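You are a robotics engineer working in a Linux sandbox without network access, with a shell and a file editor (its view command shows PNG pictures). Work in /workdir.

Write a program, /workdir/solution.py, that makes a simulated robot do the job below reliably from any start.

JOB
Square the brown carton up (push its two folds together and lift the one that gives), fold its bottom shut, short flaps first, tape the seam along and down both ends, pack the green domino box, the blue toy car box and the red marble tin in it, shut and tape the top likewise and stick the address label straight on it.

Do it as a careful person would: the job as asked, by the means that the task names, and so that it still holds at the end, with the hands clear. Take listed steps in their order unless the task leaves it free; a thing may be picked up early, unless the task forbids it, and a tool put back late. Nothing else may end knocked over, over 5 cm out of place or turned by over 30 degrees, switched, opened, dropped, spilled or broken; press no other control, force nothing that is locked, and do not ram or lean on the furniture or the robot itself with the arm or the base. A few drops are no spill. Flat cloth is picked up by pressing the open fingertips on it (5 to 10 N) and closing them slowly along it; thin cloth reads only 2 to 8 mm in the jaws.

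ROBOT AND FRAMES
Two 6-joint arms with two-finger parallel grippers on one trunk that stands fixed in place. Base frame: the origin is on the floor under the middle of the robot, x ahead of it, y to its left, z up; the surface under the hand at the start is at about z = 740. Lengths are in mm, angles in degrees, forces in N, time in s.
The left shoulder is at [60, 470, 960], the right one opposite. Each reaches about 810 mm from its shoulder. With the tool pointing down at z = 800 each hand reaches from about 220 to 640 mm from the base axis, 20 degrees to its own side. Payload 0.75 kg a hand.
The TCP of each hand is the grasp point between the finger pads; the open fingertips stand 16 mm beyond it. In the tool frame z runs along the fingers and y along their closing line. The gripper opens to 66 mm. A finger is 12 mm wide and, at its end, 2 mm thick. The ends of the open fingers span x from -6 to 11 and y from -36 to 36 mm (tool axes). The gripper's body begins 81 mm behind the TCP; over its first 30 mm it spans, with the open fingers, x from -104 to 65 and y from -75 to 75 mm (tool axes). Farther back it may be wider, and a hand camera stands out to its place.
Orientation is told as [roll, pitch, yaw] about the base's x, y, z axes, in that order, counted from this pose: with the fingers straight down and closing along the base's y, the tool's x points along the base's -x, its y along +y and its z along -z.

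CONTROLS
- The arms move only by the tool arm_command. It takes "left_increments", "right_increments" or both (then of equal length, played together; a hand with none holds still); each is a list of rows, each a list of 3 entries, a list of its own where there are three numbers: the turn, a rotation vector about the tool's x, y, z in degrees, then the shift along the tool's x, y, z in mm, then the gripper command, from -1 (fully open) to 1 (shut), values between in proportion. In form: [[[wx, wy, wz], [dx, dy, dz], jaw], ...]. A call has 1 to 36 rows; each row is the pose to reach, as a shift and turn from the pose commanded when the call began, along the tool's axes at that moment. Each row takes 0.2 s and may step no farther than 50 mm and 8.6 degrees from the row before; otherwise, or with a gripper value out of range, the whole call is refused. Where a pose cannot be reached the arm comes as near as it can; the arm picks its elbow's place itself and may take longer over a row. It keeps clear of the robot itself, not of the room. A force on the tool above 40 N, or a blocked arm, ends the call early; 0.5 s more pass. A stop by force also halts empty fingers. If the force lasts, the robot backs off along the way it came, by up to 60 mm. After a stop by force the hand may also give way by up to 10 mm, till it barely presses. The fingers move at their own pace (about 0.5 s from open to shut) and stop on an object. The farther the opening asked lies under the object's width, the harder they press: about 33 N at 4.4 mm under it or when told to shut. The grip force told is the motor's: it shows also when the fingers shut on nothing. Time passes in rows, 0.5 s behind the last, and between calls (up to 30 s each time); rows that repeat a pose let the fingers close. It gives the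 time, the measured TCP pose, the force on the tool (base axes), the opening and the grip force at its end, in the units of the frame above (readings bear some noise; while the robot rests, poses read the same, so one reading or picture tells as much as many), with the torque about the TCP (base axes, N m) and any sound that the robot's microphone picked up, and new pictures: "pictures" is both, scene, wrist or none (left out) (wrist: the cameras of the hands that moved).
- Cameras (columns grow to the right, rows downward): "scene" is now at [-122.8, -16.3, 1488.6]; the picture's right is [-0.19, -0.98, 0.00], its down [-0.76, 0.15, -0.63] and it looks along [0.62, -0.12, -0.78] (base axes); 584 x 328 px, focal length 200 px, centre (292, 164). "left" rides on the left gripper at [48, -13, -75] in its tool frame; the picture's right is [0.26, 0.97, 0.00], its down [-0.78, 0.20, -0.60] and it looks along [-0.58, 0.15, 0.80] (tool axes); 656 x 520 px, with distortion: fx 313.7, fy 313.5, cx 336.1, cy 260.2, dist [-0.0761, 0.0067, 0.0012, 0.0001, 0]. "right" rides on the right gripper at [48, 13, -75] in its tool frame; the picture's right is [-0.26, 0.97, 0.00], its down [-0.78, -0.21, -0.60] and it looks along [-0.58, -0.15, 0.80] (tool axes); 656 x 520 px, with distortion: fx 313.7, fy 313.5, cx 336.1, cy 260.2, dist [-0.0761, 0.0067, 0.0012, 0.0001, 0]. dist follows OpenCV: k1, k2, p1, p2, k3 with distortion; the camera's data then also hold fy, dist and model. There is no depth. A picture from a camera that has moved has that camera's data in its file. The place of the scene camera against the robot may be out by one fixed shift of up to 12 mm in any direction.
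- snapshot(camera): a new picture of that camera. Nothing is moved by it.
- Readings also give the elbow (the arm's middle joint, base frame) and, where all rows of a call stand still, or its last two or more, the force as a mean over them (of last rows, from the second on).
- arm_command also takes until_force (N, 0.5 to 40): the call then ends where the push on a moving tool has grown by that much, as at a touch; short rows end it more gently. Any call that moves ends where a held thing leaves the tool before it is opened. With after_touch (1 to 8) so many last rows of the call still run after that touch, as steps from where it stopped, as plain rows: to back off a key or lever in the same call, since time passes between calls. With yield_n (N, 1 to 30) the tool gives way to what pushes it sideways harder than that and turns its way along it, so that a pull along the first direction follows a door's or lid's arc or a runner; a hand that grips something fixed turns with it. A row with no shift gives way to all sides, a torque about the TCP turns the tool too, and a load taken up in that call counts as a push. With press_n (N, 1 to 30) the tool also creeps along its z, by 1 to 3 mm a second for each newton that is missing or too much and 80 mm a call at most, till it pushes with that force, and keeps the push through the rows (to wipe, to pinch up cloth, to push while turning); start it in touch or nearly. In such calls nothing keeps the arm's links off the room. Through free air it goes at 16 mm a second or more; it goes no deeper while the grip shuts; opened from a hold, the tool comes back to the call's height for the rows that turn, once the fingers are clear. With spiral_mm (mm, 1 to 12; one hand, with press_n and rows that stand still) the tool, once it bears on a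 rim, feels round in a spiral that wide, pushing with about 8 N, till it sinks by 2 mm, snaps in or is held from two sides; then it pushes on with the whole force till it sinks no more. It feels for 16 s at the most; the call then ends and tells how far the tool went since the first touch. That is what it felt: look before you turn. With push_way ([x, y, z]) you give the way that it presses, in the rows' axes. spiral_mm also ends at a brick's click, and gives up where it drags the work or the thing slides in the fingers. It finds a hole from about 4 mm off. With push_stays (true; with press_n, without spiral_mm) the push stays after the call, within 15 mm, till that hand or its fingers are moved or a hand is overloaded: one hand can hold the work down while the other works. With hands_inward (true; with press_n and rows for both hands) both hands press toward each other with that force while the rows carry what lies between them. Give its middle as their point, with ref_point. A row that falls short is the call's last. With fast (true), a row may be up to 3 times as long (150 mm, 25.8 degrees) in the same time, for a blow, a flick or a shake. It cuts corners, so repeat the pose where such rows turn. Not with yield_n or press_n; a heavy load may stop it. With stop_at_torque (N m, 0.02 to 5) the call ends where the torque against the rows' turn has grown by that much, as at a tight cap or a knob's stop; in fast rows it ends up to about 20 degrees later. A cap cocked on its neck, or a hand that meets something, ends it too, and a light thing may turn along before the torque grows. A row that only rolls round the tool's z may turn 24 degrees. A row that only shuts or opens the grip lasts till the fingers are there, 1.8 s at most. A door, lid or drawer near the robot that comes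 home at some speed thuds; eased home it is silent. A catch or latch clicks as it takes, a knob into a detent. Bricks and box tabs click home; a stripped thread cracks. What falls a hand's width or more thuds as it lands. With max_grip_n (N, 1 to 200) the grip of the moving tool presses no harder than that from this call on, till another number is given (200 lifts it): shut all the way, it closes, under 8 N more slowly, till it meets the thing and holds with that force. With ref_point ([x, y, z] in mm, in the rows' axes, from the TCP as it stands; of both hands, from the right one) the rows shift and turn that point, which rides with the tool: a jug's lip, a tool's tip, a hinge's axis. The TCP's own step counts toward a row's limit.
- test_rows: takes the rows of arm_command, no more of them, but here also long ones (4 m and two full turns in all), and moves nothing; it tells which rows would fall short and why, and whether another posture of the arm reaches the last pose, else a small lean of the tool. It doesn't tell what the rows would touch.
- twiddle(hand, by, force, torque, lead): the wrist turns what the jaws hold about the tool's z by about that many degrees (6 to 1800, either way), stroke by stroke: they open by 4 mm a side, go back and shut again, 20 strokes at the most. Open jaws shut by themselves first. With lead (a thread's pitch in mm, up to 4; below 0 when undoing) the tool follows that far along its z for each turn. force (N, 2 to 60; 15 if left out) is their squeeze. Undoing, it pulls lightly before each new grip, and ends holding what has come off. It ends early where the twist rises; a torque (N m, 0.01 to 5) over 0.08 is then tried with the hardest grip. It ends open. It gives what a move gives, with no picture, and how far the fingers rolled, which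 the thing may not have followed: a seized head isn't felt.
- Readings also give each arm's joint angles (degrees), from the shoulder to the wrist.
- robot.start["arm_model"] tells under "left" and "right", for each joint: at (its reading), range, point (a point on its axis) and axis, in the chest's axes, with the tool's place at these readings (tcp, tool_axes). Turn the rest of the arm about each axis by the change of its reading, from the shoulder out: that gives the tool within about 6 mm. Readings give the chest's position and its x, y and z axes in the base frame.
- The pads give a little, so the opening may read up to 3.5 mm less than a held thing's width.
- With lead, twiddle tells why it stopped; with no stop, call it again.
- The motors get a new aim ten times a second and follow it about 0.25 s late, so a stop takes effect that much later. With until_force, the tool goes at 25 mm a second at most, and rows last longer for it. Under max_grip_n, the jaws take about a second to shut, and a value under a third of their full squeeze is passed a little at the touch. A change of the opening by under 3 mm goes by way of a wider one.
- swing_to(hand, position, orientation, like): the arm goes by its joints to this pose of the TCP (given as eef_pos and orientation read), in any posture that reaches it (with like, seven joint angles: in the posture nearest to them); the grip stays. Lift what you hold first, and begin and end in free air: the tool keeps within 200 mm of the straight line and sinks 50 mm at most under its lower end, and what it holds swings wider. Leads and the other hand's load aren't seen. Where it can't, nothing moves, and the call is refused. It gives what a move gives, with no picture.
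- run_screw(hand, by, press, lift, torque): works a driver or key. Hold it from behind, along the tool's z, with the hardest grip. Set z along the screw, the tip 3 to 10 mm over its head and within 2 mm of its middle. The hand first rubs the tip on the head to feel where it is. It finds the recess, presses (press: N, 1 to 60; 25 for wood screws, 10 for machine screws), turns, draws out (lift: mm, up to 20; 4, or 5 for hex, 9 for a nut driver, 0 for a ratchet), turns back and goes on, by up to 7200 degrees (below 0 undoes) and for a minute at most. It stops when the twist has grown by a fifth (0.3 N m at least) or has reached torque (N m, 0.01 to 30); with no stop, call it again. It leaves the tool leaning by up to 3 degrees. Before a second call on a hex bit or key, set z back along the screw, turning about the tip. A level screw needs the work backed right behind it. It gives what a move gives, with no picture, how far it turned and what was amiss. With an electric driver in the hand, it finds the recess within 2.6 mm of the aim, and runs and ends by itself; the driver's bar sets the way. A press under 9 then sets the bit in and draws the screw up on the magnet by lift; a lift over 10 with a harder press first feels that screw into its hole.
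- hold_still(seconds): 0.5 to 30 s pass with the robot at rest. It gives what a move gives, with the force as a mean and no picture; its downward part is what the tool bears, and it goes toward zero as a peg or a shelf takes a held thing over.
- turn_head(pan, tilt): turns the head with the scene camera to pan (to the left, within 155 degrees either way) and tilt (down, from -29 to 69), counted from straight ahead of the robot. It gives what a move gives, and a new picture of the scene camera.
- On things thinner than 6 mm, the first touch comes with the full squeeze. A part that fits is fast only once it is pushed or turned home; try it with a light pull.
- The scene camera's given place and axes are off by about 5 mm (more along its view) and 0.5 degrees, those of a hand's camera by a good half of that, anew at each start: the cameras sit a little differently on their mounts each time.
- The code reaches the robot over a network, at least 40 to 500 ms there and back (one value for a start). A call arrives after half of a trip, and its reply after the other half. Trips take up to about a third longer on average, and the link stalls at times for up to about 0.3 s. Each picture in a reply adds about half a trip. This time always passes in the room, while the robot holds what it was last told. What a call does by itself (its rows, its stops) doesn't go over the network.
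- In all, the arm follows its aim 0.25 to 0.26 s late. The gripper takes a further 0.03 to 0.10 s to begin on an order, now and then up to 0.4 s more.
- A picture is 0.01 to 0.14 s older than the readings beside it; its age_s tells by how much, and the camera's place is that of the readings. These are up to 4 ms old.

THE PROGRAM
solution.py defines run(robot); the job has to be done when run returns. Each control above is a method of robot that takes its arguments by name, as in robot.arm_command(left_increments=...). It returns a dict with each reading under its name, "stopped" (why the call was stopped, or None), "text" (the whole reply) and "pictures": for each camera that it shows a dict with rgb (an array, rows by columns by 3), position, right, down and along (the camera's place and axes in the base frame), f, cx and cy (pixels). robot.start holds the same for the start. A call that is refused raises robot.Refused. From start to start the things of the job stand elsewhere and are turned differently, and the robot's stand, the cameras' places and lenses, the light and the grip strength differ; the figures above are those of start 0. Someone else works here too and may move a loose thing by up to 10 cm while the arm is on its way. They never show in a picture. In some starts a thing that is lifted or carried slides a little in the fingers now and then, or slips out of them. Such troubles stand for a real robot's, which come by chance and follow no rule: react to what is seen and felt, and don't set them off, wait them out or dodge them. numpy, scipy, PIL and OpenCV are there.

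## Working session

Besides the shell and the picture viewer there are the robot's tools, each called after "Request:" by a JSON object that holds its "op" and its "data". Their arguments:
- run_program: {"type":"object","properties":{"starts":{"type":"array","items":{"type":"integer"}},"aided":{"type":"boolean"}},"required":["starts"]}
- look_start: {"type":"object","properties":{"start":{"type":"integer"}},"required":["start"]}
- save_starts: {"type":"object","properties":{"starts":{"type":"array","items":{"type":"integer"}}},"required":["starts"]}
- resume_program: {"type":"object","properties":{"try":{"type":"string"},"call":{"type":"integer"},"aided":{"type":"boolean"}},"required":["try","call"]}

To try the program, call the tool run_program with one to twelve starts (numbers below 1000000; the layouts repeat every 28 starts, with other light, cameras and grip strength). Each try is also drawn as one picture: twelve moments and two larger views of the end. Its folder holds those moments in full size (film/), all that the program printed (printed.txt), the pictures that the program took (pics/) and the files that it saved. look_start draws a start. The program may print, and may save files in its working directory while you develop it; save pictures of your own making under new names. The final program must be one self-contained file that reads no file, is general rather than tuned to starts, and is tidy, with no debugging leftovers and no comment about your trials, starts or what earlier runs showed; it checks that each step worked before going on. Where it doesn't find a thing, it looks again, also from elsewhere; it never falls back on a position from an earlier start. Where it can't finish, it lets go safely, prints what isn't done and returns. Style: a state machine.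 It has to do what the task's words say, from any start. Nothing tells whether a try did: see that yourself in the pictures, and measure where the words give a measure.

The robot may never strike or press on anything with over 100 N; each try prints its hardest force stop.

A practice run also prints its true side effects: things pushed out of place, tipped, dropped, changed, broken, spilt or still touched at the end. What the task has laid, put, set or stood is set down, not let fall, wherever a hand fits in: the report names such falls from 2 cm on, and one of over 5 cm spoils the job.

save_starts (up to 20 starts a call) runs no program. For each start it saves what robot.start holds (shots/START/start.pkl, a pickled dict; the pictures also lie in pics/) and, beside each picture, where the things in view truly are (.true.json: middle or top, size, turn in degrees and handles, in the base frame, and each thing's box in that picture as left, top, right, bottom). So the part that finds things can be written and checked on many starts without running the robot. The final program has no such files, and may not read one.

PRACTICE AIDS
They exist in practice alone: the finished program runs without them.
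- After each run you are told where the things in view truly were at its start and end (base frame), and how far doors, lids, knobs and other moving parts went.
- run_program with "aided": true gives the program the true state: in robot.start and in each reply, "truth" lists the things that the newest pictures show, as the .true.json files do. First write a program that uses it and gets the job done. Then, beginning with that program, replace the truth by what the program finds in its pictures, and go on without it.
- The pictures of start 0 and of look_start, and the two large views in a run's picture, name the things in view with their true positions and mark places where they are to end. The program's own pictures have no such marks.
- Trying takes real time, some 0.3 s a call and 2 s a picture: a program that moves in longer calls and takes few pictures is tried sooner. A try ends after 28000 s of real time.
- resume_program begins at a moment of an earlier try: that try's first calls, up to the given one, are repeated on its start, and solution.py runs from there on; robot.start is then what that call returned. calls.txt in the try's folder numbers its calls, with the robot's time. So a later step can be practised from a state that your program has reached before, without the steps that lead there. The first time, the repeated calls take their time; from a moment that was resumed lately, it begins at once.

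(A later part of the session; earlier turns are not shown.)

```bash
cd /workdir && cat src/c_rig.py src/b_route.py
```

```text
# ---------------------------------------------------------------- moving the arms

OPEN, SHUT = -1.0, 1.0
Row = namedtuple("Row", "aim q play jaw push")


def jaw_for(gap):
    return float(np.clip(1 - gap / 33.0, OPEN, SHUT))


class Arm:
    """One arm. All poses and joint angles are true ones, that is readings plus offsets."""

    SOFTNESS = V(0.33, 0.21, 0.2, 0.72, 0.3, 2.0)    # degrees that each joint gives per N m
    MASSES = V(0.92, 0.87, 0.3)                      # kg, as if at elbow, wrist and TCP

    def __init__(self, side):
        self.side = side
        self.offsets = np.zeros(6)      # true joint angles less the motors' readings
        self.mount = None               # the hand camera in the tool frame
        self.table_colour = None        # as that camera sees it
        self.q_read = None
        self.aim = None                 # pose last commanded, as the motors count
        self.unsure = True              # whether that pose is in doubt, as at first and after a stop
        self.q_goal = None              # joint angles last asked for
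        self.play = np.zeros(6)         # the way each joint last moved, -1 to 1
        self.trim = np.zeros(6)         # lag that the friction model leaves over
        self.push = np.zeros(3)         # force that the tool is to exert
        self.jaw = OPEN
        self.force = np.zeros(3)
        self.gap = 66.0
        self.held = None                # the thing in the fingers
        self.hold = None                # its pose in the tool frame

    def read(self, reply):
        self.q_read = np.delete(V(*reply[self.side + "_joint angles"]), 2)
        self.as_read = Pose(reply[self.side + "_eef_pos"], from_rpy(reply[self.side + "_orientation"]))
        self.force = V(*reply[self.side + "_ft_force"])
        self.gap = reply[self.side + "_finger_gap"]

    @property
    def q(self):
        return self.q_read + self.offsets

    @property
    def pose(self):
        return forward(self.side, self.q)

    @property
    def goal(self):
        return forward(self.side, self.q_goal)

    @property
    def tips(self):
        return self.pose.at(0, 0, 16)

    @property
    def load(self):
        """Points on what the hand holds, in the tool frame."""
        return self.hold.at(self.held.bulk) if self.held else np.zeros((0, 3))

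    def command_for(self, q, play, push=(0, 0, 0)):
        """The pose to command so that weight, friction and the push leave the joints at q."""
        arms = levers(self.side, q)
        load = -9.81 * arms[:, :, 2] @ self.MASSES
        sag = V(0, 0.31, -0.16, 0, 0.05, 0) + V(0, 0.165, 0.13, 0.86, 0.26, 0) * load
        friction = V(0.18, 0.52, 0.43, 0.15, 0.26, 0.2) + V(0, 0.098, 0, 0.25, 0.07, 0) * np.abs(load)
        return forward(self.side, q - self.offsets - sag + friction * play - self.trim + self.give(q, push), Pose(SHOULDER[self.side]))

    def give(self, q, push):
        """How far the joints give way under a push."""
        return self.SOFTNESS * (levers(self.side, q)[:, 2] @ push) if np.any(push) else np.zeros(6)

    def solve(self, pose, near=None):
        q = nearest_posture(self.side, pose, self.q_goal if near is None else near)
        if q is None or slack(q) < 0:
            raise Trouble("the %s hand cannot reach %s" % (self.side, np.round(pose.p)))
        return q


class Rig:
    """Both arms, and the calls that move them."""

    ROW, ROWS = (49.0, 8.4), 36

    def __init__(self, robot):
        self.robot = robot
        self.left, self.right = self.arms = Arm("left"), Arm("right")
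        self.things = []                # what stands on the table
        self.fences = []                # further parts to keep out of
        self.head = ORIGIN              # correction to the told pose of the scene camera
        self.table_colour = None        # as that camera sees it
        self.sounds = []                # all that the microphone has picked up
        self.take(robot.start)
        for arm in self.arms:
            arm.aim, arm.q_goal = arm.as_read, arm.q
            arm.mount = arm.as_read.inv() @ mount_of(robot.start["pictures"][arm.side])

    def take(self, reply):
        for line in re.findall(r"^heard: (.*)", reply.get("text", ""), re.MULTILINE):
            self.sounds += line.split(", ")
        for arm in self.arms:
            if arm.side + "_eef_pos" in reply:
                arm.read(reply)
                if arm.held:
                    arm.held.pose = arm.pose @ arm.hold
        return reply

    def call(self, name, **arguments):
        return self.take(getattr(self.robot, name)(**arguments))

    def swing(self, arm, q, push=(0, 0, 0)):
        """Go by the joints through free air. This also makes the commanded pose known exactly."""
        arm.play = np.clip(np.trunc((q - arm.q) / 0.3), -1, 1)
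        arm.trim = np.zeros(6)
        aim = arm.command_for(q, arm.play, push)
        self.call("swing_to", hand=arm.side, position=aim.p.tolist(), orientation=to_rpy(aim.R).tolist(),
                  like=np.insert(q - arm.offsets, 2, 0).tolist())
        arm.aim, arm.q_goal, arm.unsure = aim, np.array(q), False

    def run(self, joints, jaws=None, push=None, rest=False, **options):
        """Play lists of joint angles, one list for each moving arm, in step. Trouble if that is stopped.

        jaws gives lists of gripper commands likewise, push the forces to build up on the way.
        With rest the command ends in the middle of the friction, where the joints do not creep.
        """
        count = max(len(qs) for qs in joints.values())
        plan = {}
        for arm, qs in joints.items():
            grips, force = (jaws or {}).get(arm, [arm.jaw]), (push or {}).get(arm, arm.push)
            plan[arm] = [(qs[min(i, len(qs) - 1)], grips[min(i, len(grips) - 1)],
                          arm.push + (force - arm.push) * min(i + 1, count) / count, i < count + 2)
                         for i in range(count + 3 * rest)]
        done, slips = 0, 0
        while done < count + 3 * rest:
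            rows, reached = self.rows_for({arm: steps[done:] for arm, steps in plan.items()})
            stop = self.send(rows, options)
            if not stop:
                done += reached[-1]
                continue
            # Fingers that only brush past card count as holding it, so this stop can be idle.
            slips += 1
            if "left the tool" not in stop or slips > 8 or any(arm.held and arm.gap < arm.held.width / 2 for arm in joints):
                raise Trouble(stop.splitlines()[0])
            for arm in joints:
                self.swing(arm, arm.q, plan[arm][min(done + reached[-1], count) - 1][2])
            row = re.search(r"row (\d+)", stop)
            done += ([0] + reached)[min(int(row.group(1)) - 1, len(reached))] if row else 0

    def rows_for(self, plan):
        """Rows for one call, and for each row how many steps of the plan are done after it."""
        last = {arm: Row(arm.aim, arm.q_goal, arm.play, arm.jaw, arm.push) for arm in plan}
        rows, reached = {arm: [] for arm in plan}, []
        for i, steps in enumerate(zip(*plan.values())):
            new, parts = {}, 1
            for arm, (q, jaw, force, moving) in zip(plan, steps):
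                urge = q - last[arm].q if norm(q - last[arm].q) > 0.01 else arm.give(q, force - last[arm].push)
                play = np.clip(last[arm].play + urge / 0.15, -1, 1) * moving
                arm.trim = arm.trim * np.exp(-np.abs(q - last[arm].q) / 4)
                new[arm] = Row(arm.command_for(q, play, force), q, play, jaw, force)
                parts = max(parts, *np.ceil(np.divide(last[arm].aim.gap(new[arm].aim), self.ROW)).astype(int))
            if len(reached) + parts > self.ROWS and reached:
                break
            for arm in plan:
                rows[arm] += [new[arm]._replace(aim=last[arm].aim.blend(new[arm].aim, t))
                              for t in np.arange(1, parts + 1) / parts]
            reached += [i] * (parts - 1) + [i + 1]
            last = new
        return rows, reached

    def send(self, rows, options):
        """One call of arm_command. Gives the reason if it was stopped."""
        arguments = dict(options, pictures="none")
        for arm, arm_rows in rows.items():
            steps = [(arm.aim.inv() @ row.aim, row.jaw) for row in arm_rows]
            arguments[arm.side + "_increments"] = [[turn_of(s.R).tolist(), s.p.tolist(), float(jaw)] for s, jaw in steps]
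        reply = self.call("arm_command", **arguments)
        for arm in self.arms:
            arm.unsure |= bool(reply["stopped"])
        for arm, arm_rows in rows.items():
            if reply["stopped"]:
                row = min(arm_rows, key=lambda r: sum(r.aim.gap(arm.as_read)))
                arm.aim, arm.q_goal, arm.jaw, arm.push = arm.as_read, arm.q, row.jaw, np.zeros(3)
            else:
                arm.aim, arm.q_goal, arm.play, arm.jaw, arm.push = arm_rows[-1]
        return reply["stopped"]

    def move(self, paths, step=25.0, spin=6.0, hold=0, **options):
        """Move tools along straight lines. paths maps arms to their poses, or is a list of such maps."""
        if isinstance(paths, list):
            paths = {arm: [stage[arm] for stage in paths] for arm in paths[0]}
        paths = {arm: p if isinstance(p, list) else [p] for arm, p in paths.items()}
        now = {arm: arm.goal for arm in paths}
        joints = {arm: [] for arm in paths}
        for i in range(max(len(p) for p in paths.values())):
            ahead = {arm: p[min(i, len(p) - 1)] for arm, p in paths.items()}
            parts = max(1, *(int(np.ceil(max(np.divide(now[arm].gap(ahead[arm]), (step, spin))) - 1e-6)) for arm in paths))
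            for arm in paths:
                for t in np.arange(1, parts + 1) / parts:
                    joints[arm].append(arm.solve(now[arm].blend(ahead[arm], t), joints[arm][-1] if joints[arm] else None))
            now = ahead
        self.run({arm: qs + qs[-1:] * hold for arm, qs in joints.items()}, **options)

    def glide(self, arm, stops, step=42.0, spin=7.5, past=None, **options):
        """Move by the joints, evenly, through a list of joint angles, and more slowly close past solids."""
        joints, q = [], arm.q_goal
        for stop in stops:
            probe = [forward(arm.side, q + t * (stop - q)) for t in np.linspace(0, 1, 9)]
            parts = max(max(np.divide(a.gap(b), (step, spin))) for a, b in zip(probe, probe[1:])) * 8
            parts = int(np.ceil(max(parts, np.abs(stop - q).max() / 10, 1)))
            for ahead in np.linspace(q, stop, parts + 1)[1:]:
                rows = int(np.ceil(55 / max(clearance(arm, ahead, past), 20))) if past else 1
                joints += list(np.linspace(q, ahead, rows + 1)[1:])
                q = ahead
        self.run({arm: joints}, **options)

    def other(self, arm):
        return self.left if arm is self.right else self.right

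    def standing(self, *but):
        """The things with a known place that are in no hand."""
        return [t for t in self.things if t.pose and t not in but + (self.left.held, self.right.held)]

    def surroundings(self, *but):
        return FURNITURE + self.fences + [part for thing in self.standing(*but) for part in thing.room_taken()]

    def obstacles(self, arm):
        return Solids(self.surroundings() + room_taken(self.other(arm)))

    def posture_for(self, arm, poses):
        """Joint angles for the first pose, such that the others can follow without a wrist flip."""
        best = None
        for first in postures(arm.side, poses[0]):
            qs = [first]
            for a, b in zip(poses, poses[1:]):
                for t in (0.25, 0.5, 0.75, 1):
                    qs.append(None if qs[-1] is None else nearest_posture(arm.side, a.blend(b, t), qs[-1]))
            if qs[-1] is not None and min(map(slack, qs)) >= 0:
                cost = joint_length(first, arm.q_goal) + 8 * max(12 - min(map(slack, qs)), 0) + 40 * (first[4] < 0)
                if best is None or cost < best[0]:
                    best = cost, first
        if best is None:
            raise Trouble("the %s hand cannot reach %s" % (arm.side, np.round(poses[0].p)))
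        return best[1]

    def travel(self, arm, *poses, jaw=None):
        """Go round all obstacles to the first pose, or to joint angles. The other poses are the ones to follow."""
        target = self.posture_for(arm, poses) if isinstance(poses[0], Pose) else poses[0]
        jaw = arm.jaw if jaw is None else jaw
        arm.gap = max(arm.gap, 33 * (1 - jaw))
        solids = self.obstacles(arm)
        self.glide(arm, find_route(arm, target, solids), past=solids, jaws={arm: [jaw]}, rest=not arm.unsure)
        if arm.unsure:
            self.swing(arm, target, arm.push)

    def settle(self, *arms, within=2.5, tries=2):
        """Correct what is left between the goal and the reading. For free air only."""
        for _ in range(tries):
            off = [a for a in arms if a.pose.gap(a.goal)[0] > within or a.pose.gap(a.goal)[1] > 0.4 * within]
            if not off:
                return
            for arm in off:
                error = arm.q - arm.q_goal
                error[np.abs(error) < V(0.06, 0.06, 0.08, 0.15, 0.15, 0.25)] = 0
                reverse = error * arm.play > 0
                error[reverse & (np.abs(error) < 0.25)] = 0
                arm.play = np.where(error != 0, -np.sign(error), arm.play)
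                arm.trim = np.clip(np.where(reverse & (error != 0), -0.1 * np.sign(error), arm.trim + error), -2, 2)
            self.run({arm: [arm.q_goal] for arm in off}, rest=True)

    def grip(self, jaws, rows=3, **options):
        self.run({arm: [arm.q_goal] * rows for arm in jaws}, {arm: [jaw] for arm, jaw in jaws.items()}, **options)

    def press(self, forces, rows=3):
        self.run({arm: [arm.q_goal] * rows for arm in forces}, push=forces)

    def bear_down(self, arm, force):
        """Press down, and go lower till that is felt."""
        self.press({arm: -force * UP})
        for _ in range(3):
            if arm.force[2] < 0.75 * force:
                self.move({arm: arm.goal - 3 * UP})

    def picture(self, arm=None):
        """A new picture of an arm's camera, or of the scene camera, with its true place."""
        name = arm.side if arm else "scene"
        data = self.call("snapshot", camera=name)["pictures"][name]
        hands = []
        for each in self.arms:
            fingers, limbs, body = arm_parts(each.side, each.q, each.gap)
            hands += fingers + limbs + [body] * (each is not arm)
        return Camera(data, arm.pose @ arm.mount if arm else self.head @ mount_of(data), hands, (arm or self).table_colour)

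# ---------------------------------------------------------------- finding a free way


def lattice(xs, ys, zs):
    return np.array([(x, y, z) for x in xs for y in ys for z in zs], float)


GRIPPER_BODY = np.vstack([lattice((-18, 18), np.linspace(-78, 78, 5), (-75, -112)),
                          lattice((62,), (-34, 0, 34), (-75, -110)),
                          lattice((-115, -86, -58), (-21, 21), (-88, -120, -155)),
                          lattice((-32, 32), (-32, 32), (-150, -200))])


FINGER = [np.vstack([lattice((-6, 11), (0, 3), (17,)), lattice((-15, 18), (0, 25), (-38,))]),
          lattice((-15, 18), (0, 42), (-40, -75))]


def hand_points(gap):
    """Points on the outside of a hand, in the tool frame. The fingers are wedges."""
    fingers = [lattice((-6 - 0.25 * d, 11 + 0.25 * d), np.array([-1, 1]) * (gap / 2 + 2 + min(0.45 * d, 24)), (16 - d,))
               for d in (0, 22, 44, 66)]
    return np.vstack(fingers + [GRIPPER_BODY])


def arm_parts(side, q, gap):
    """Fingers, limbs and gripper body as convex parts, to blank them out of pictures."""
    elbow, wrist, tool = links(side, q)
    fingers = [tool.at(part * V(1, s, 1) + V(0, s * gap / 2, 0)) for s in (-1, 1) for part in FINGER]
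    limbs = [np.vstack([lattice((-42, 42), (-42, 42), (-42, 42)) + end for end in ends])
             for ends in ((SHOULDER[side], elbow), (elbow, wrist))]
    return fingers, limbs, tool.at(GRIPPER_BODY)


class Solids:
    """Convex parts to keep clear of, each given by its corner points."""

    def __init__(self, parts):
        faces = [np.unique(ConvexHull(part).equations.round(4), axis=0) for part in parts]
        self.faces, self.first = np.vstack(faces), np.cumsum([0] + [len(f) for f in faces[:-1]])

    def distance(self, points):
        """About how far each point is from the nearest part; below zero inside."""
        return np.maximum.reduceat(points @ self.faces[:, :3].T + self.faces[:, 3], self.first, axis=1).min(1)


ORIGIN = Pose((0, 0, 0))
FURNITURE = [lattice((0, 2000), (-2000, 2000), (0, TABLE)), lattice((-500, 185), (-800, 800), (0, 833))]    # table, stand


def instruction_card(table_edge):
    """The room at the back of the table where the card with the instructions leans."""
    return Pose((table_edge + 405, 0, TABLE), Ry(22)).at(lattice((0, 300), (-395, 110), (0, 320)))


def clearance(arm, q, solids):
    """The least distance from hand, load and forearm to the solids."""
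    elbow, wrist, tool = links(arm.side, q)
    outline = tool.at(np.vstack([hand_points(arm.gap), arm.load]))
    return min(solids.distance(outline).min(), solids.distance(np.linspace(elbow, wrist, 6)).min() - 40)


def room_taken(arm):
    """An arm where it stands, as parts for the other one to avoid."""
    elbow, wrist, tool = links(arm.side, arm.q_goal)
    forearm = Pose(elbow, axes(wrist - elbow, x=UP)).at(lattice((-40, 40), (-40, 40), (-40, FOREARM + 40)))
    return [forearm] + [tool.at(part) for part in (hand_points(arm.gap), arm.load) if len(part)]


def joint_length(a, b):
    return norm((a - b) * V(1, 1, 0.8, 0.4, 0.5, 0.25))


def find_route(arm, target, solids, margin=28.0):
    """Joint angles to pass, the target last, that keep the arm clear of the solids."""
    nodes = [arm.q_goal, target]
    ends = [(forward(arm.side, q), clearance(arm, q, solids)) for q in nodes]

    def free(q):
        tool = forward(arm.side, q)
        needed = min([margin] + [room - 4 + 0.15 * norm(tool.p - pose.p) for pose, room in ends])
        return slack(q) >= 0 and clearance(arm, q, solids) >= needed

    def open_between(a, b):
        steps = np.linspace(a, b, int(joint_length(a, b) / 1.5) + 2)
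        return all(free(q) for q in np.random.default_rng(0).permutation(steps))

    random = np.random.default_rng(0)
    shut = set()
    for _ in range(8):
        while True:
            cost = np.array([[0 if (i, j) in shut else joint_length(a, b) + 10 for j, b in enumerate(nodes)]
                             for i, a in enumerate(nodes)])
            before = shortest_path(cost, indices=0, return_predecessors=True)[1]
            if before[1] < 0:
                break
            way = [1]
            while way[0]:
                way.insert(0, before[way[0]])
            blocked = next(((i, j) for i, j in zip(way, way[1:]) if not open_between(nodes[i], nodes[j])), None)
            if blocked is None:
                return [nodes[i] for i in way[1:]]
            shut |= {blocked, blocked[::-1]}
        for t in np.repeat((0, 0.5, 1), 5):
            q = nodes[0] + t * (target - nodes[0]) + random.normal(V(-6, -14, 0, 0, 0, 0), V(10, 10, 12, 10, 14, 10))
            if free(q):
                nodes.append(q)
    raise Trouble("there is no free way for the %s arm" % arm.side)
```

```bash
cd /workdir && cat src/f_things.py src/d_cam.py; cat dev/hx.py; cat tools/mk; cat dev/x41.py
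```

```text
# ---------------------------------------------------------------- the things, and finding them in pictures

CARD, LENGTH, WIDTH, FLAP = 3.5, 240.0, 170.0, 86.0     # the carton's card, inner length and width, and flaps
END, FLANK = LENGTH / 2 + CARD, WIDTH / 2 + CARD        # from its middle to the outside of its walls
BOTTOM_UP, UPRIGHT = 187.0, 103.0                       # height of the long flaps' creases, in the two ways it stands
ROLLER, ROLLER_RADIUS = V(143, -49, 29), 11.5           # in the tape gun's frame
GUN_WEIGHT = 3.5
LABEL = 92.0, 100.0
TAPE_TAIL = 45.0                                        # down a wall; the tails of top and bottom are not to meet


def box(length, width, low, high):
    return lattice((-length / 2, length / 2), (-width / 2, width / 2), (low, high))


def drum(x, y, radius, low, high):
    return np.array([(x + radius * cosd(a), y + radius * sind(a), z) for a in range(0, 360, 15) for z in (low, high)])


def cuboid(length, width, height):
    return [box(length, width, 0, height)]


def tin():
    return [drum(0, 0, 27.5, 0, 52)]


def label():
    """The label as it sticks out of its feeder."""
    return [box(*LABEL, 75, 75.2)]


def lying_carton(angle):
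    """The open tube on its long wall, from flat (0) to square (90). The frame is under that wall's middle."""
    rise = V(WIDTH * cosd(angle), 0, WIDTH * sind(angle) - 2.5 * cosd(angle))
    folds = [V(-LENGTH / 2, 0, CARD), V(LENGTH / 2, 0, CARD), V(LENGTH / 2, 0, CARD) + rise, V(-LENGTH / 2, 0, CARD) + rise]
    parts = []
    for a, b, inset in zip(folds, folds[1:] + folds[:1], (3, 5, 3, 5)):
        wall = Pose((a + b) / 2, axes(np.cross(b - a, (0, -1, 0)), x=b - a))
        parts += [wall.at(box(norm(b - a), 101, 0, CARD)), wall.at(box(norm(b - a) - 2 * inset, 101 + 2 * FLAP, 0, CARD))]
    return parts


def standing_carton(crease, skew, near, far, right, left):
    """The carton on end, with the angles of its upper flaps. The frame is under its middle, x from near to far."""
    shear = np.array([[1, sind(skew), 0], [0, cosd(skew), 0], [0, 0, 1]])
    parts = [box(2 * END, 2 * FLANK, 0, crease - 3)]
    for yaw, out, span, height, angle in ((180, END, WIDTH, crease - 4, near), (0, END, WIDTH, crease - 4, far),
                                          (-90, FLANK, LENGTH, crease, right), (90, FLANK, LENGTH, crease, left)):
        hinge = Pose((0, 0, 0), Rz(yaw)) @ Pose((out - CARD / 2, 0, height), Ry(-angle))
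        parts.append(hinge.at(box(CARD, span - 2, -2, FLAP)))
    return [part @ shear.T for part in parts]


def tape_gun():
    """Handle, roll and the tape on its way to the roller, with the gun lying on its side."""
    return [lattice((-152, -25), (-27, -7), (14, 44)), drum(38.5, 9.5, 53, 4, 56),
            np.vstack([lattice((80,), (40, 42), (5, 53)), lattice((130, 132), (-53,), (5, 53))])]


class Thing:
    """Something with a pose and perhaps angles. Its shape is a list of convex parts in its own frame.

    width is what it reads in the fingers, unseen are points of it that do not show in its colours,
    and yaws are the ways it may be turned.
    """

    def __init__(self, name, shape, colours, print_colours=(), angles=(), width=0.0, unseen=(), yaws=range(0, 360, 15)):
        self.name, self.shape, self.colours, self.print_colours = name, shape, colours, print_colours
        self.width, self.unseen, self.yaws = width, np.reshape(unseen, (-1, 3)), yaws
        self.pose, self.angles = None, V(*angles)

    @property
    def points(self):
        return np.vstack(self.shape(*self.angles))

    @property
    def bulk(self):
        return np.vstack([self.points, self.unseen])

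    @property
    def middle(self):
        return self.pose.at((self.points.min(0) + self.points.max(0)) / 2)

    def parts(self, change=None):
        pose, angles = (self.pose, self.angles) if change is None else self.changed(change)
        return [pose.at(part) for part in self.shape(*angles)]

    def changed(self, change):
        return self.pose @ Pose(change[3:6], turn(change[:3])), self.angles + change[6:]

    def room_taken(self):
        """Convex parts for the arms to avoid. A hollow thing counts as filled."""
        parts = self.shape(*self.angles)
        parts = [self.points] if len(self.angles) else parts + [self.unseen] * (len(self.unseen) > 0)
        return [self.pose.at(part) for part in parts]

    def evidence(self, camera, others):
        """Where the picture has the thing's colours, and how much each pixel counts."""
        colours = camera.colours
        counts = camera.clear * colours["lit"] * (1 - cv2.dilate(camera.silhouette(others), np.ones((7, 7), np.uint8)))
        found = np.maximum.reduce([colours[name] for name in self.colours])
        found = cv2.morphologyEx(found, cv2.MORPH_CLOSE, np.ones((5, 5), np.uint8))
        for name in self.print_colours:
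            counts = counts * (1 - cv2.dilate(colours[name], np.ones((3, 3), np.uint8)))
        if self.print_colours and not len(self.angles):
            for outline in cv2.findContours((found * camera.clear > 0.7).astype(np.uint8), cv2.RETR_EXTERNAL, cv2.CHAIN_APPROX_SIMPLE)[0]:
                cv2.fillConvexPoly(found, cv2.convexHull(outline), 1)
        return found, counts


Match = namedtuple("Match", "quality seen")


def on_table(shift, spin, *angles):
    """How far each unknown of a fit may be from its guess, for a thing that stands on a level."""
    return V(0, 0, spin, shift, shift, 0, *angles)


def fit(thing, cameras, spread, others=(), coarsest=16):
    """Move the thing till its outline matches the pictures; others are parts to blank out.

    Gives how well the outline matches (1 is perfect), and how much of it shows.
    """
    points = thing.pose.at(thing.points)
    radius = np.linalg.norm(points - points.mean(0), axis=1).max()
    lever = np.concatenate([np.full(3, 57.3 / radius), np.ones(3), np.full(len(thing.angles), 0.6)])
    windows = []
    for camera in cameras:
        scale = camera.f / norm(points.mean(0) - camera.pose.p)
        left, top, wide, high = cv2.boundingRect(camera.silhouette(thing.parts()))
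        pad = int(scale * (20 + 4 * coarsest))
        crop = np.s_[max(top - pad, 0):top + high + pad, max(left - pad, 0):left + wide + pad]
        if min(wide, high) > 2:
            windows.append((camera, crop, scale, *(layer[crop] for layer in thing.evidence(camera, others))))
    if not windows:
        return Match(0.0, 0.0)

    def misfit(change, cell):
        parts, result = thing.parts(change), []
        for camera, crop, scale, found, counts in windows:
            residual = (camera.silhouette(parts)[crop] - found) * counts
            size = np.maximum(np.round(V(*found.shape[::-1]) / (cell * scale)), 2).astype(int)
            coarse = cv2.GaussianBlur(cv2.resize(residual, tuple(size), interpolation=cv2.INTER_AREA), None, 0.8)
            result.append(coarse.ravel() * np.sqrt(0.15 * cell**3 * min(scale, 1) ** 2))
        return np.concatenate(result)

    change = np.zeros(len(spread))
    for cell in [c for c in (32, 16, 8, 4, 2) if c <= coarsest]:
        free = np.flatnonzero(spread > (np.arange(len(spread)) >= 6) * (cell > 4) * cell * 0.45)
        prior = np.diag(spread[free] ** -2.0)
        for _ in range(6):
            probes = np.diag(lever * max(cell / 2, 1.5))[free]
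            slope = np.array([(misfit(change + p, cell) - misfit(change - p, cell)) / (2 * p.sum()) for p in probes])
            normal = slope @ slope.T + prior
            step = -np.linalg.solve(normal, slope @ misfit(change, cell) + prior @ change[free])
            size = np.abs(step / lever[free]).max() / cell
            change[free] += step / max(size / 1.5, 1)
            if size < 0.15:
                break
    thing.pose, thing.angles = thing.changed(change)
    tally = np.zeros((2, 3))
    for camera, crop, scale, found, counts in windows:
        mask = camera.silhouette(thing.parts())[crop]
        for row, region in zip(tally, (mask, 1 - mask)):
            depth = cv2.distanceTransform(region, cv2.DIST_L2, 3)
            band = (depth > 1 + scale) & (depth < 3 + 6 * scale)
            row += (found * counts)[band].sum(), counts[band].sum(), band.sum()
    inside, outside = tally[:, 0] / np.maximum(tally[:, 1], 30)
    return Match(inside - outside, tally[0, 1] / max(tally[0, 2], 1))


def search(thing, camera, others=(), level=TABLE):
    """Look for the thing anywhere on the table in one picture, and leave it at the best place."""
    found, counts = thing.evidence(camera, others)
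    top = level + thing.points[:, 2].max()
    table = camera.silhouette([lattice((215, 740), (-640, 500), (TABLE, top))])
    gain = (2 * found - 1) * counts
    blobs = cv2.morphologyEx(((found * counts > 0.4) * table).astype(np.uint8), cv2.MORPH_CLOSE, np.ones((5, 5), np.uint8))
    _, _, stats, centres = cv2.connectedComponentsWithStats(blobs)
    middles = [part.mean(0) for part in thing.shape(*thing.angles)[:2]] + [thing.points.mean(0)]
    results = [(0.0, Match(0.0, 0.0), thing.pose)]
    for blob in np.argsort(-stats[1:, cv2.CC_STAT_AREA])[:6] + 1:
        guesses = []
        for yaw in thing.yaws:
            for middle in middles:
                thing.pose = Pose(camera.on_level(centres[blob], level + middle[2]) - Rz(yaw) @ middle, Rz(yaw))
                guesses.append((gain[camera.silhouette(thing.parts()) > 0].sum(), thing.pose))
        worth, thing.pose = max(guesses, key=lambda guess: guess[0])
        if worth > 0.2 * camera.silhouette(thing.parts()).sum():
            match = fit(thing, [camera], on_table(40, 30, *0 * thing.angles), others)
            results.append((match.quality * np.sqrt(match.seen), match, thing.pose))
    _, match, thing.pose = max(results, key=lambda result: result[0])
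    return match

# ---------------------------------------------------------------- cameras and colours


NEAREST_EDGE = 225      # the robot's stand hides the table nearer than this


def mount_of(data):
    """The pose (x right, y down, z along) that the robot tells for a picture."""
    return Pose(data["position"], axes(data["along"], x=data["right"]))


def ramp(values, low, high):
    return np.clip((values - low) / (high - low), 0, 1)


class Camera:
    """A picture, freed of lens distortion, with the pose that it was taken from."""

    def __init__(self, data, pose, hands=(), table_colour=None):
        rgb = np.asarray(data["rgb"], np.uint8)
        zoom = 2 if data["f"] < 250 else 1
        self.pose, self.hands, self.table_colour = pose, hands, table_colour
        self.size = (rgb.shape[1] * zoom, rgb.shape[0] * zoom)
        self.f, self.centre = data["f"] * zoom * 0.96, V(data["cx"], data["cy"]) * zoom
        lens = np.array([[data["f"], 0, data["cx"]], [0, data.get("fy", data["f"]), data["cy"]], [0, 0, 1]])
        ideal = np.array([[self.f, 0, self.centre[0]], [0, self.f, self.centre[1]], [0, 0, 1]])
        maps = cv2.initUndistortRectifyMap(lens, V(*data.get("dist", np.zeros(5))), None, ideal, self.size, cv2.CV_32FC1)
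        self.rgb = cv2.remap(rgb, *maps, cv2.INTER_CUBIC, borderMode=cv2.BORDER_REPLICATE)

    def project(self, points):
        local = self.pose.local(points)
        return self.centre + self.f * local[..., :2] / np.maximum(local[..., 2:], 1.0)

    def on_level(self, pixel, z):
        ray = self.pose.R @ np.append((pixel - self.centre) / self.f, 1)
        return self.pose.p + ray * (z - self.pose.p[2]) / min(ray[2], -1e-3)

    def silhouette(self, parts, near=12.0):
        """The mask that convex parts, each given by its corner points, cover in the picture."""
        mask = np.zeros(self.size[::-1], np.uint8)
        for points in parts:
            local = self.pose.local(points)
            ahead, behind = local[local[:, 2] >= near], local[local[:, 2] < near][:, None]
            cuts = ahead + (behind - ahead) * (ahead[:, 2:] - near) / (ahead[:, 2:] - behind[:, :, 2:])
            local = np.vstack([ahead, cuts.reshape(-1, 3)])
            if len(local):
                pixels = np.clip(self.centre + self.f * local[:, :2] / local[:, 2:], -2e4, 2e4)
                cv2.fillConvexPoly(mask, cv2.convexHull(np.round(16 * pixels).astype(np.int32)), 1, cv2.LINE_8, 4)
        return mask

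    @cached_property
    def clear(self):
        """Where the robot is not in the way."""
        return 1 - cv2.dilate(self.silhouette(self.hands), np.ones((7, 7), np.uint8))

    def pixels_at(self, points):
        """Rows and columns of those points that the picture shows."""
        pixels = np.round(self.project(points)).astype(int)
        columns, rows = pixels[((pixels >= 0) & (pixels < self.size)).all(1)].T
        return rows[self.clear[rows, columns] > 0], columns[self.clear[rows, columns] > 0]

    @cached_property
    def colours(self):
        """How surely each pixel has each of the job's colours, from 0 to 1, judged against the table's."""
        r, g, b = np.moveaxis(np.log(cv2.GaussianBlur(self.rgb.astype(np.float32), None, 0.8) + 3) - self.table_colour, 2, 0)
        warm, cool, light = r - g, b - g, np.maximum(np.maximum(r, g), b)
        lit = ramp(light, -1.35, -0.95)
        brownish = ramp(cool, -0.09, -0.19) * ramp(warm, -0.12, -0.02) * ramp(warm + 0.6 * cool, 0.22, 0.08) * lit
        return {"lit": lit, "brown": brownish, "table": ramp(np.hypot(warm, cool), 0.14, 0.1) * ramp(np.abs(g), 0.7, 0.5),
                "orange": brownish * ramp(warm - cool, 0.5, 0.7) * ramp(warm, 0.12, 0.2),
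                "red": ramp(warm + 0.4 * cool, 0.3, 0.55) * lit,
                "green": ramp(warm + cool, -0.2, -0.45) * ramp(cool, 0.15, 0.05) * ramp(warm, -0.15, -0.25) * lit,
                "blue": ramp(cool - warm, 0.45, 0.7) * ramp(cool, 0.15, 0.28) * lit,
                "yellow": ramp(cool, -0.3, -0.6) * ramp(warm + 0.15 * cool, 0.08, 0) * ramp(light, 0, 0.3),
                "white": ramp(light - 2.5 * np.maximum(warm, -0.14), 0.55, 0.85) * ramp(np.hypot(warm + 0.1, cool), 0.24, 0.17)}

    def share(self, colour, points):
        """How much of a colour the picture shows at these points, and how many of them it shows."""
        seen = self.pixels_at(points)
        return float(self.colours[colour][seen].sum() / max(len(seen[0]), 1)), len(seen[0]) / len(points)


def table_colour(cameras):
    """The colour that these pictures show the bare table in, as logarithms."""
    points = lattice(np.linspace(300, 700, 40), np.linspace(-560, 420, 60), (TABLE,))
    logs = np.log(np.vstack([camera.rgb[camera.pixels_at(points)] for camera in cameras]) + 3.0)
    tints = logs[:, [0, 2]] - logs[:, 1:2]
    middle = V(0.15, -0.12)
    for radius in (0.15, 0.1, 0.07, 0.05, 0.05):
        near = np.linalg.norm(tints - middle, axis=1) < radius
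        middle = np.median(tints[near], axis=0) if near.any() else middle
    return (np.median(logs[near if near.any() else ~near, 1]) + V(middle[0], 0, middle[1])).astype(np.float32)


def table_edge(camera):
    """How far ahead the table begins, or comes out from under the robot's stand."""
    rows = [lattice((x,), range(-500, 300, 5), (TABLE,)) for x in range(400, NEAREST_EDGE - 1, -5)]
    shares = V(*(camera.share("table", row)[0] + camera.share("brown", row)[0] for row in rows))
    return rows[np.cumsum(shares - 0.62).argmax()][0, 0]

# ---- dev harness
import pickle, base64, zlib, sys, traceback, io, types, time as _time
np.set_printoptions(precision=1, suppress=True, linewidth=200)
KNOWN = ('clock', 'left_', 'right_', 'chest', 'head pan', 'left joints', 'right joints', 'truth', 'stops so far')
DEV = dict(calls=0, clock=0.0, state='', job=None); TRACE = []; HIST = {}; SEEN = {}; PICS = {}; FITS = []
STATES = [n for n in '''calibrate survey inspect square stand_up fold_bottom_ends fold_sides hold_shut fetch_gun tape check_tape
 turn_over pack check_packed fold_top shift stick_label check_label recover'''.split() if hasattr(Job, n)]
class _P(pickle.Pickler):
    def persistent_id(self, o):
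        if isinstance(o, (type, types.FunctionType)) and globals().get(o.__name__) is o and o.__module__ == Job.__module__: return o.__name__
class _U(pickle.Unpickler):
    def persistent_load(self, n): return globals()[n]
def dumps(o): f = io.BytesIO(); _P(f).dump(o); return f.getvalue()
def loads(b): return _U(io.BytesIO(b)).load()
def caller():
    f = sys._getframe(2); out = []
    while f:
        if f.f_code.co_name in STATES: return '%s:%d %s' % (f.f_code.co_name, f.f_lineno, '>'.join(out[::-1][:2]))
        out.append(f.f_code.co_name); f = f.f_back
    return ''
def log(*a): print('#%d t%.0f' % (DEV['calls'], DEV['clock']), *a)
_call = Rig.call
def call(self, name, **k):
    r = _call(self, name, **k); DEV['calls'] += 1; DEV['clock'] = r.get('clock', DEV['clock']); where = caller()
    SEEN.update({t['name']: t for t in r.get('truth', [])})
    extra = [l for l in r.get('text', '').split('\n') if l and l != 'taken' and not l.startswith(KNOWN)]
    if extra and not all(e.startswith('heard: rip') for e in extra): log('   !', where, ' | '.join(extra)[:170])
    TRACE.append(dict(n=DEV['calls'], t=DEV['clock'], name=name, where=where, truth=r.get('truth'), extra=extra,
                      arms={a.side: dict(q=a.q, goal=a.q_goal, play=a.play, trim=a.trim, push=a.push, force=a.force, gap=a.gap, jaw=a.jaw, held=a.held and a.held.name) for a in self.arms},
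                      things={t.name: (t.pose.p, t.pose.R, t.angles.copy()) for t in self.things if t.pose}))
    return r
Rig.call = call
_send = Rig.send
def send(self, rows, options):
    stop = _send(self, rows, options)
    for a in rows: TRACE[-1]['arms'][a.side].update(play=[r.play for r in rows[a] if r.play.any()][-1:], goal=rows[a][-1].q, push=rows[a][-1].push, jaw=rows[a][-1].jaw)
    return stop
Rig.send = send
_picture = Rig.picture
def picture(self, arm=None):
    c = _picture(self, arm); c.n = DEV['calls']
    PICS[c.n] = dict(name=arm.side if arm else 'scene', p=c.pose.p, R=c.pose.R, hands=c.hands, table=c.table_colour, where=caller()); return c
Rig.picture = picture
_fit = fit
def fit(thing, cameras, spread, others=(), coarsest=16):
    before = dumps(thing); P, A = thing.pose, thing.angles; m = _fit(thing, cameras, spread, others, coarsest); by = sys._getframe(1).f_code.co_name.replace('<genexpr>', 'has_moved').replace('confirm_best', 'confirm')
    if by != 'search' and coarsest:
        FITS.append(dict(n=DEV['calls'], by=by, thing=before, after=dumps(thing), pics=[getattr(c, 'n', 0) for c in cameras], spread=spread, others=others, coarsest=coarsest, match=tuple(m)))
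        D = P.inv() @ thing.pose
        log('  ', by, thing.name, 'q%.2f s%.2f' % m, 'd', D.p.round().astype(int), turn_of(D.R).round().astype(int), *([thing.angles.round().astype(int)] if len(A) else []), *error(thing))
    return m
def error(thing):
    name = {'tape gun': 'red tape gun', 'label': 'address label', 'domino box': 'green domino box', 'toy car box': 'blue toy car box', 'marble tin': 'red marble tin'}.get(thing.name)
    t = {t['name']: t for t in TRACE[-1]['truth'] or []}.get(name)
    return ['err', (thing.pose.local(t['centre']) - V(0, 0, {'tape gun': 29, 'label': 75}.get(thing.name, thing.points[:, 2].max() / 2))).round().astype(int)] if t else []
_share = Camera.share
def share(self, colour, points):
    r = _share(self, colour, points)
    if sys._getframe(1).f_code.co_name in ('check_packed', 'check_tape', '<listcomp>'): SHARES.append('%s %.3f/%.1f' % (colour, *r))
    return r
Camera.share = share; SHARES = []
def goods_truth():
    c = SEEN.get('brown carton inside'); out = []
    if c and DEV['job'].crease == UPRIGHT:
        F = Pose((*c['top'][:2], 740), Rz(wrap(c['yaw'] + 35, 180) - 35))
        for n, t in SEEN.items():
            if ('box' in n or 'tin' in n or n == 'address label') and norm(F.local(t['centre'])[:2]) < 130:
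                out.append('%s %s %d/%d' % (n.split()[1][:3], F.local(t['centre']).round().astype(int), wrap(t['yaw'] - F.yaw, 90) * ('tin' not in n), t['tilt']))
    return ' '.join(out)
def carton_truth():
    T = {n.replace('brown carton', 'c').strip(): t for n, t in SEEN.items() if n.startswith('brown carton')}
    if 'c' not in T: return ''
    return '%s yaw %s tilt %s ' % (np.round(T['c']['centre']).astype(int), T['c'].get('yaw'), T['c'].get('tilt')) + ' '.join(
        '%s=%.0f' % (''.join(w[0] for w in n.split()[1:] if w != 'flap'), t['now']) for n, t in sorted(T.items()) if 'now' in t and abs(t['now']) >= .5)
class Stop(BaseException): pass
def wrap_state(name):
    inner = getattr(Job, name)
    def state(self):
        key = DEV['calls']
        HIST[key] = dumps(dict(job={k: v for k, v in self.__dict__.items() if k != 'robot'}, base=BASE, state=name, calls=key, clock=DEV['clock'], seen=SEEN))
        c = self.carton
        if name != 'inspect': log('==', name, *([c.pose.p[:2].round().astype(int), round(c.pose.yaw), c.angles.round().astype(int)] if c.pose else []), '| truth', carton_truth())
        DEV.setdefault('visits', Counter())[name] += 1
        if name in STOP or '%s%d' % (name, DEV['visits'][name]) in STOP:
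            if DEV['state']: raise Stop()
        DEV['state'] = name
        if name == 'recover':
            DEV['recovers'] = DEV.get('recovers', 0) + 1
            if DEV['recovers'] > RECOVERS: raise Stop()
        SHARES.clear(); result = inner(self)
        if name.startswith('check'): log('  ->', result, *SHARES, goods_truth())
        return result
    setattr(Job, name, state)
RECOVERS = 3; STOP = (); RESUME = []
for _n in STATES: wrap_state(_n)
def run(robot):
    for side in SIDE: robot.start.setdefault('pictures', {}).setdefault(side, dict(position=[0, 0, 0], along=[0, 0, 1], right=[1, 0, 0]))
    job = DEV['job'] = Job(robot); state = 'calibrate'
    for blob in RESUME:
        S = loads(zlib.decompress(base64.b64decode(blob)))
        if all(np.abs(a.q_read - b.q_read).max() < 0.3 for a, b in zip(job.arms, S['job']['arms'])):
            job.__dict__.update(S['job']); BASE.update(S['base']); SEEN.update(S['seen']); DEV.update(calls=S['calls'], clock=S['clock']); state = S['state'].replace('lift_fold', 'square')
            globals().get('patch', lambda j: None)(job); break
    else:
        if robot.start.get('clock', 0) > 5: print('no state to resume'); return
    try: job.work(state)
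    except Stop: pass
    except Exception: print(traceback.format_exc()[-1200:])
    log('end')
    pickle.dump(dict(hist=HIST, trace=TRACE, pics=PICS, fits=FITS, base={k: (v.p, v.R) for k, v in BASE.items()}), open('dev.pk', 'wb')); print(' ' * 2500)
#!/usr/bin/env python3
# mk [stop=a,b] [x=extra.py] [run:call ...]: build a dev solution;  mk final: the plain one
import sys, glob, pickle, zlib, base64, time, py_compile
src = ''.join(open(f).read() for f in sorted(glob.glob('/workdir/src/[a-y]_*.py')))
if sys.argv[1:] != ['final']:
    src += open('/workdir/dev/hx.py').read()
    for a in sys.argv[1:]:
        if a.startswith('stop='): src += '\nSTOP = %r\n' % a[5:].split(',')
        elif a.startswith('x='): src += open('/workdir/dev/' + a[2:]).read()
        else:
            r, c = a.split(':'); d = glob.glob('/workdir/runs/%s*' % r.replace('/', '_start'))[0] if '/' not in r else '/workdir/runs/' + r.replace('/', '_start')
            print(d.split('/')[-1], c)
            src += '\nRESUME.append(%r)\n' % base64.b64encode(zlib.compress(pickle.load(open(d + '/dev.pk', 'rb'))['hist'][int(c)]))
open('/workdir/solution.py', 'w').write(src); py_compile.compile('/workdir/solution.py', doraise=True); print('built', time.strftime('%T'))

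def lw():
    t = {t['name']: t for t in TRACE[-1]['truth'] or []}.get('brown carton left wall'); return t['now'] if t else -1
def square(self):
    left, right, tube, along = self.left, self.right, self.carton.pose, self.carton.pose.R[:, 0]
    def hands(ll, rl, away=0, rise=0, lift=0):
        L = hand(tube, (-LENGTH / 2 - 6 * cosd(ll) - away, 0, max(11 * sind(ll), -6 * sind(ll)) - 3 + rise), slant(ll, 1, 0), (-1, 0, 0))
        top = 13.9; overlap = min(top - 1, 66 * sind(rl) - 1)
        outer = V(LENGTH / 2 + WIDTH - overlap * sind(rl) / cosd(rl) + away, 0, top - overlap + rise + lift)
        return {left: L, right: hand(tube, outer + 33 * V(-cosd(rl), 0, sind(rl)), slant(rl, -1, 0), (0, -1, 0))}
    def sq(f, down): return {left: f * along - down * UP, right: -f * along}
    first = True
    for ll, rl, down in CONFIGS:
        if first:
            for arm in self.arms: self.travel(arm, hands(ll, rl, 8, 70)[arm], hands(ll, rl)[arm], jaw=SHUT if arm is left else OPEN)
        first = False
        self.move(hands(ll, rl, 10, 22)); self.settle(left, right, within=1.5)
        self.move([hands(ll, rl, 10), hands(ll, rl)], step=5); self.press(sq(12, down), rows=3); out = ['%.1f:' % lw()]
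        self.move(hands(ll, rl, lift=16), step=6); out.append('%.1f' % lw())
        for f in (15, 19, 23, 27, 32):
            if lw() > 5: break
            self.press(sq(f, down), rows=2); out.append('%d(%.0f)=%.1f' % (f, -right.force @ -along, lw()))
        log('cfg', ll, rl, down, *out, 'z', tube.local(left.tips)[2].round(1), re.search(r'tilt \d+', carton_truth()).group(0))
        self.move(hands(ll, rl), step=6, push=sq(6, 0)); self.press(sq(0, 0), rows=2); self.move(hands(ll, rl, 10), step=5)
        c = SEEN['brown carton']; tube = Pose(V(*c['centre'][:2], 740) + (OFF if 'OFF' in globals() else 0), Rz(c['yaw'])); along = tube.R[:, 0]
    raise Stop()
Job.square = square
CONFIGS = [(14, 28, 7), (11, 28, 7), (17, 28, 7), (20, 28, 7), (8, 28, 7), (14, 35, 7), (17, 35, 7), (14, 23, 7), (17, 18, 7)]
def patch(job):
    global OFF
    OFF = job.carton.pose.p - V(*SEEN['brown carton']['centre'][:2], 740)
```

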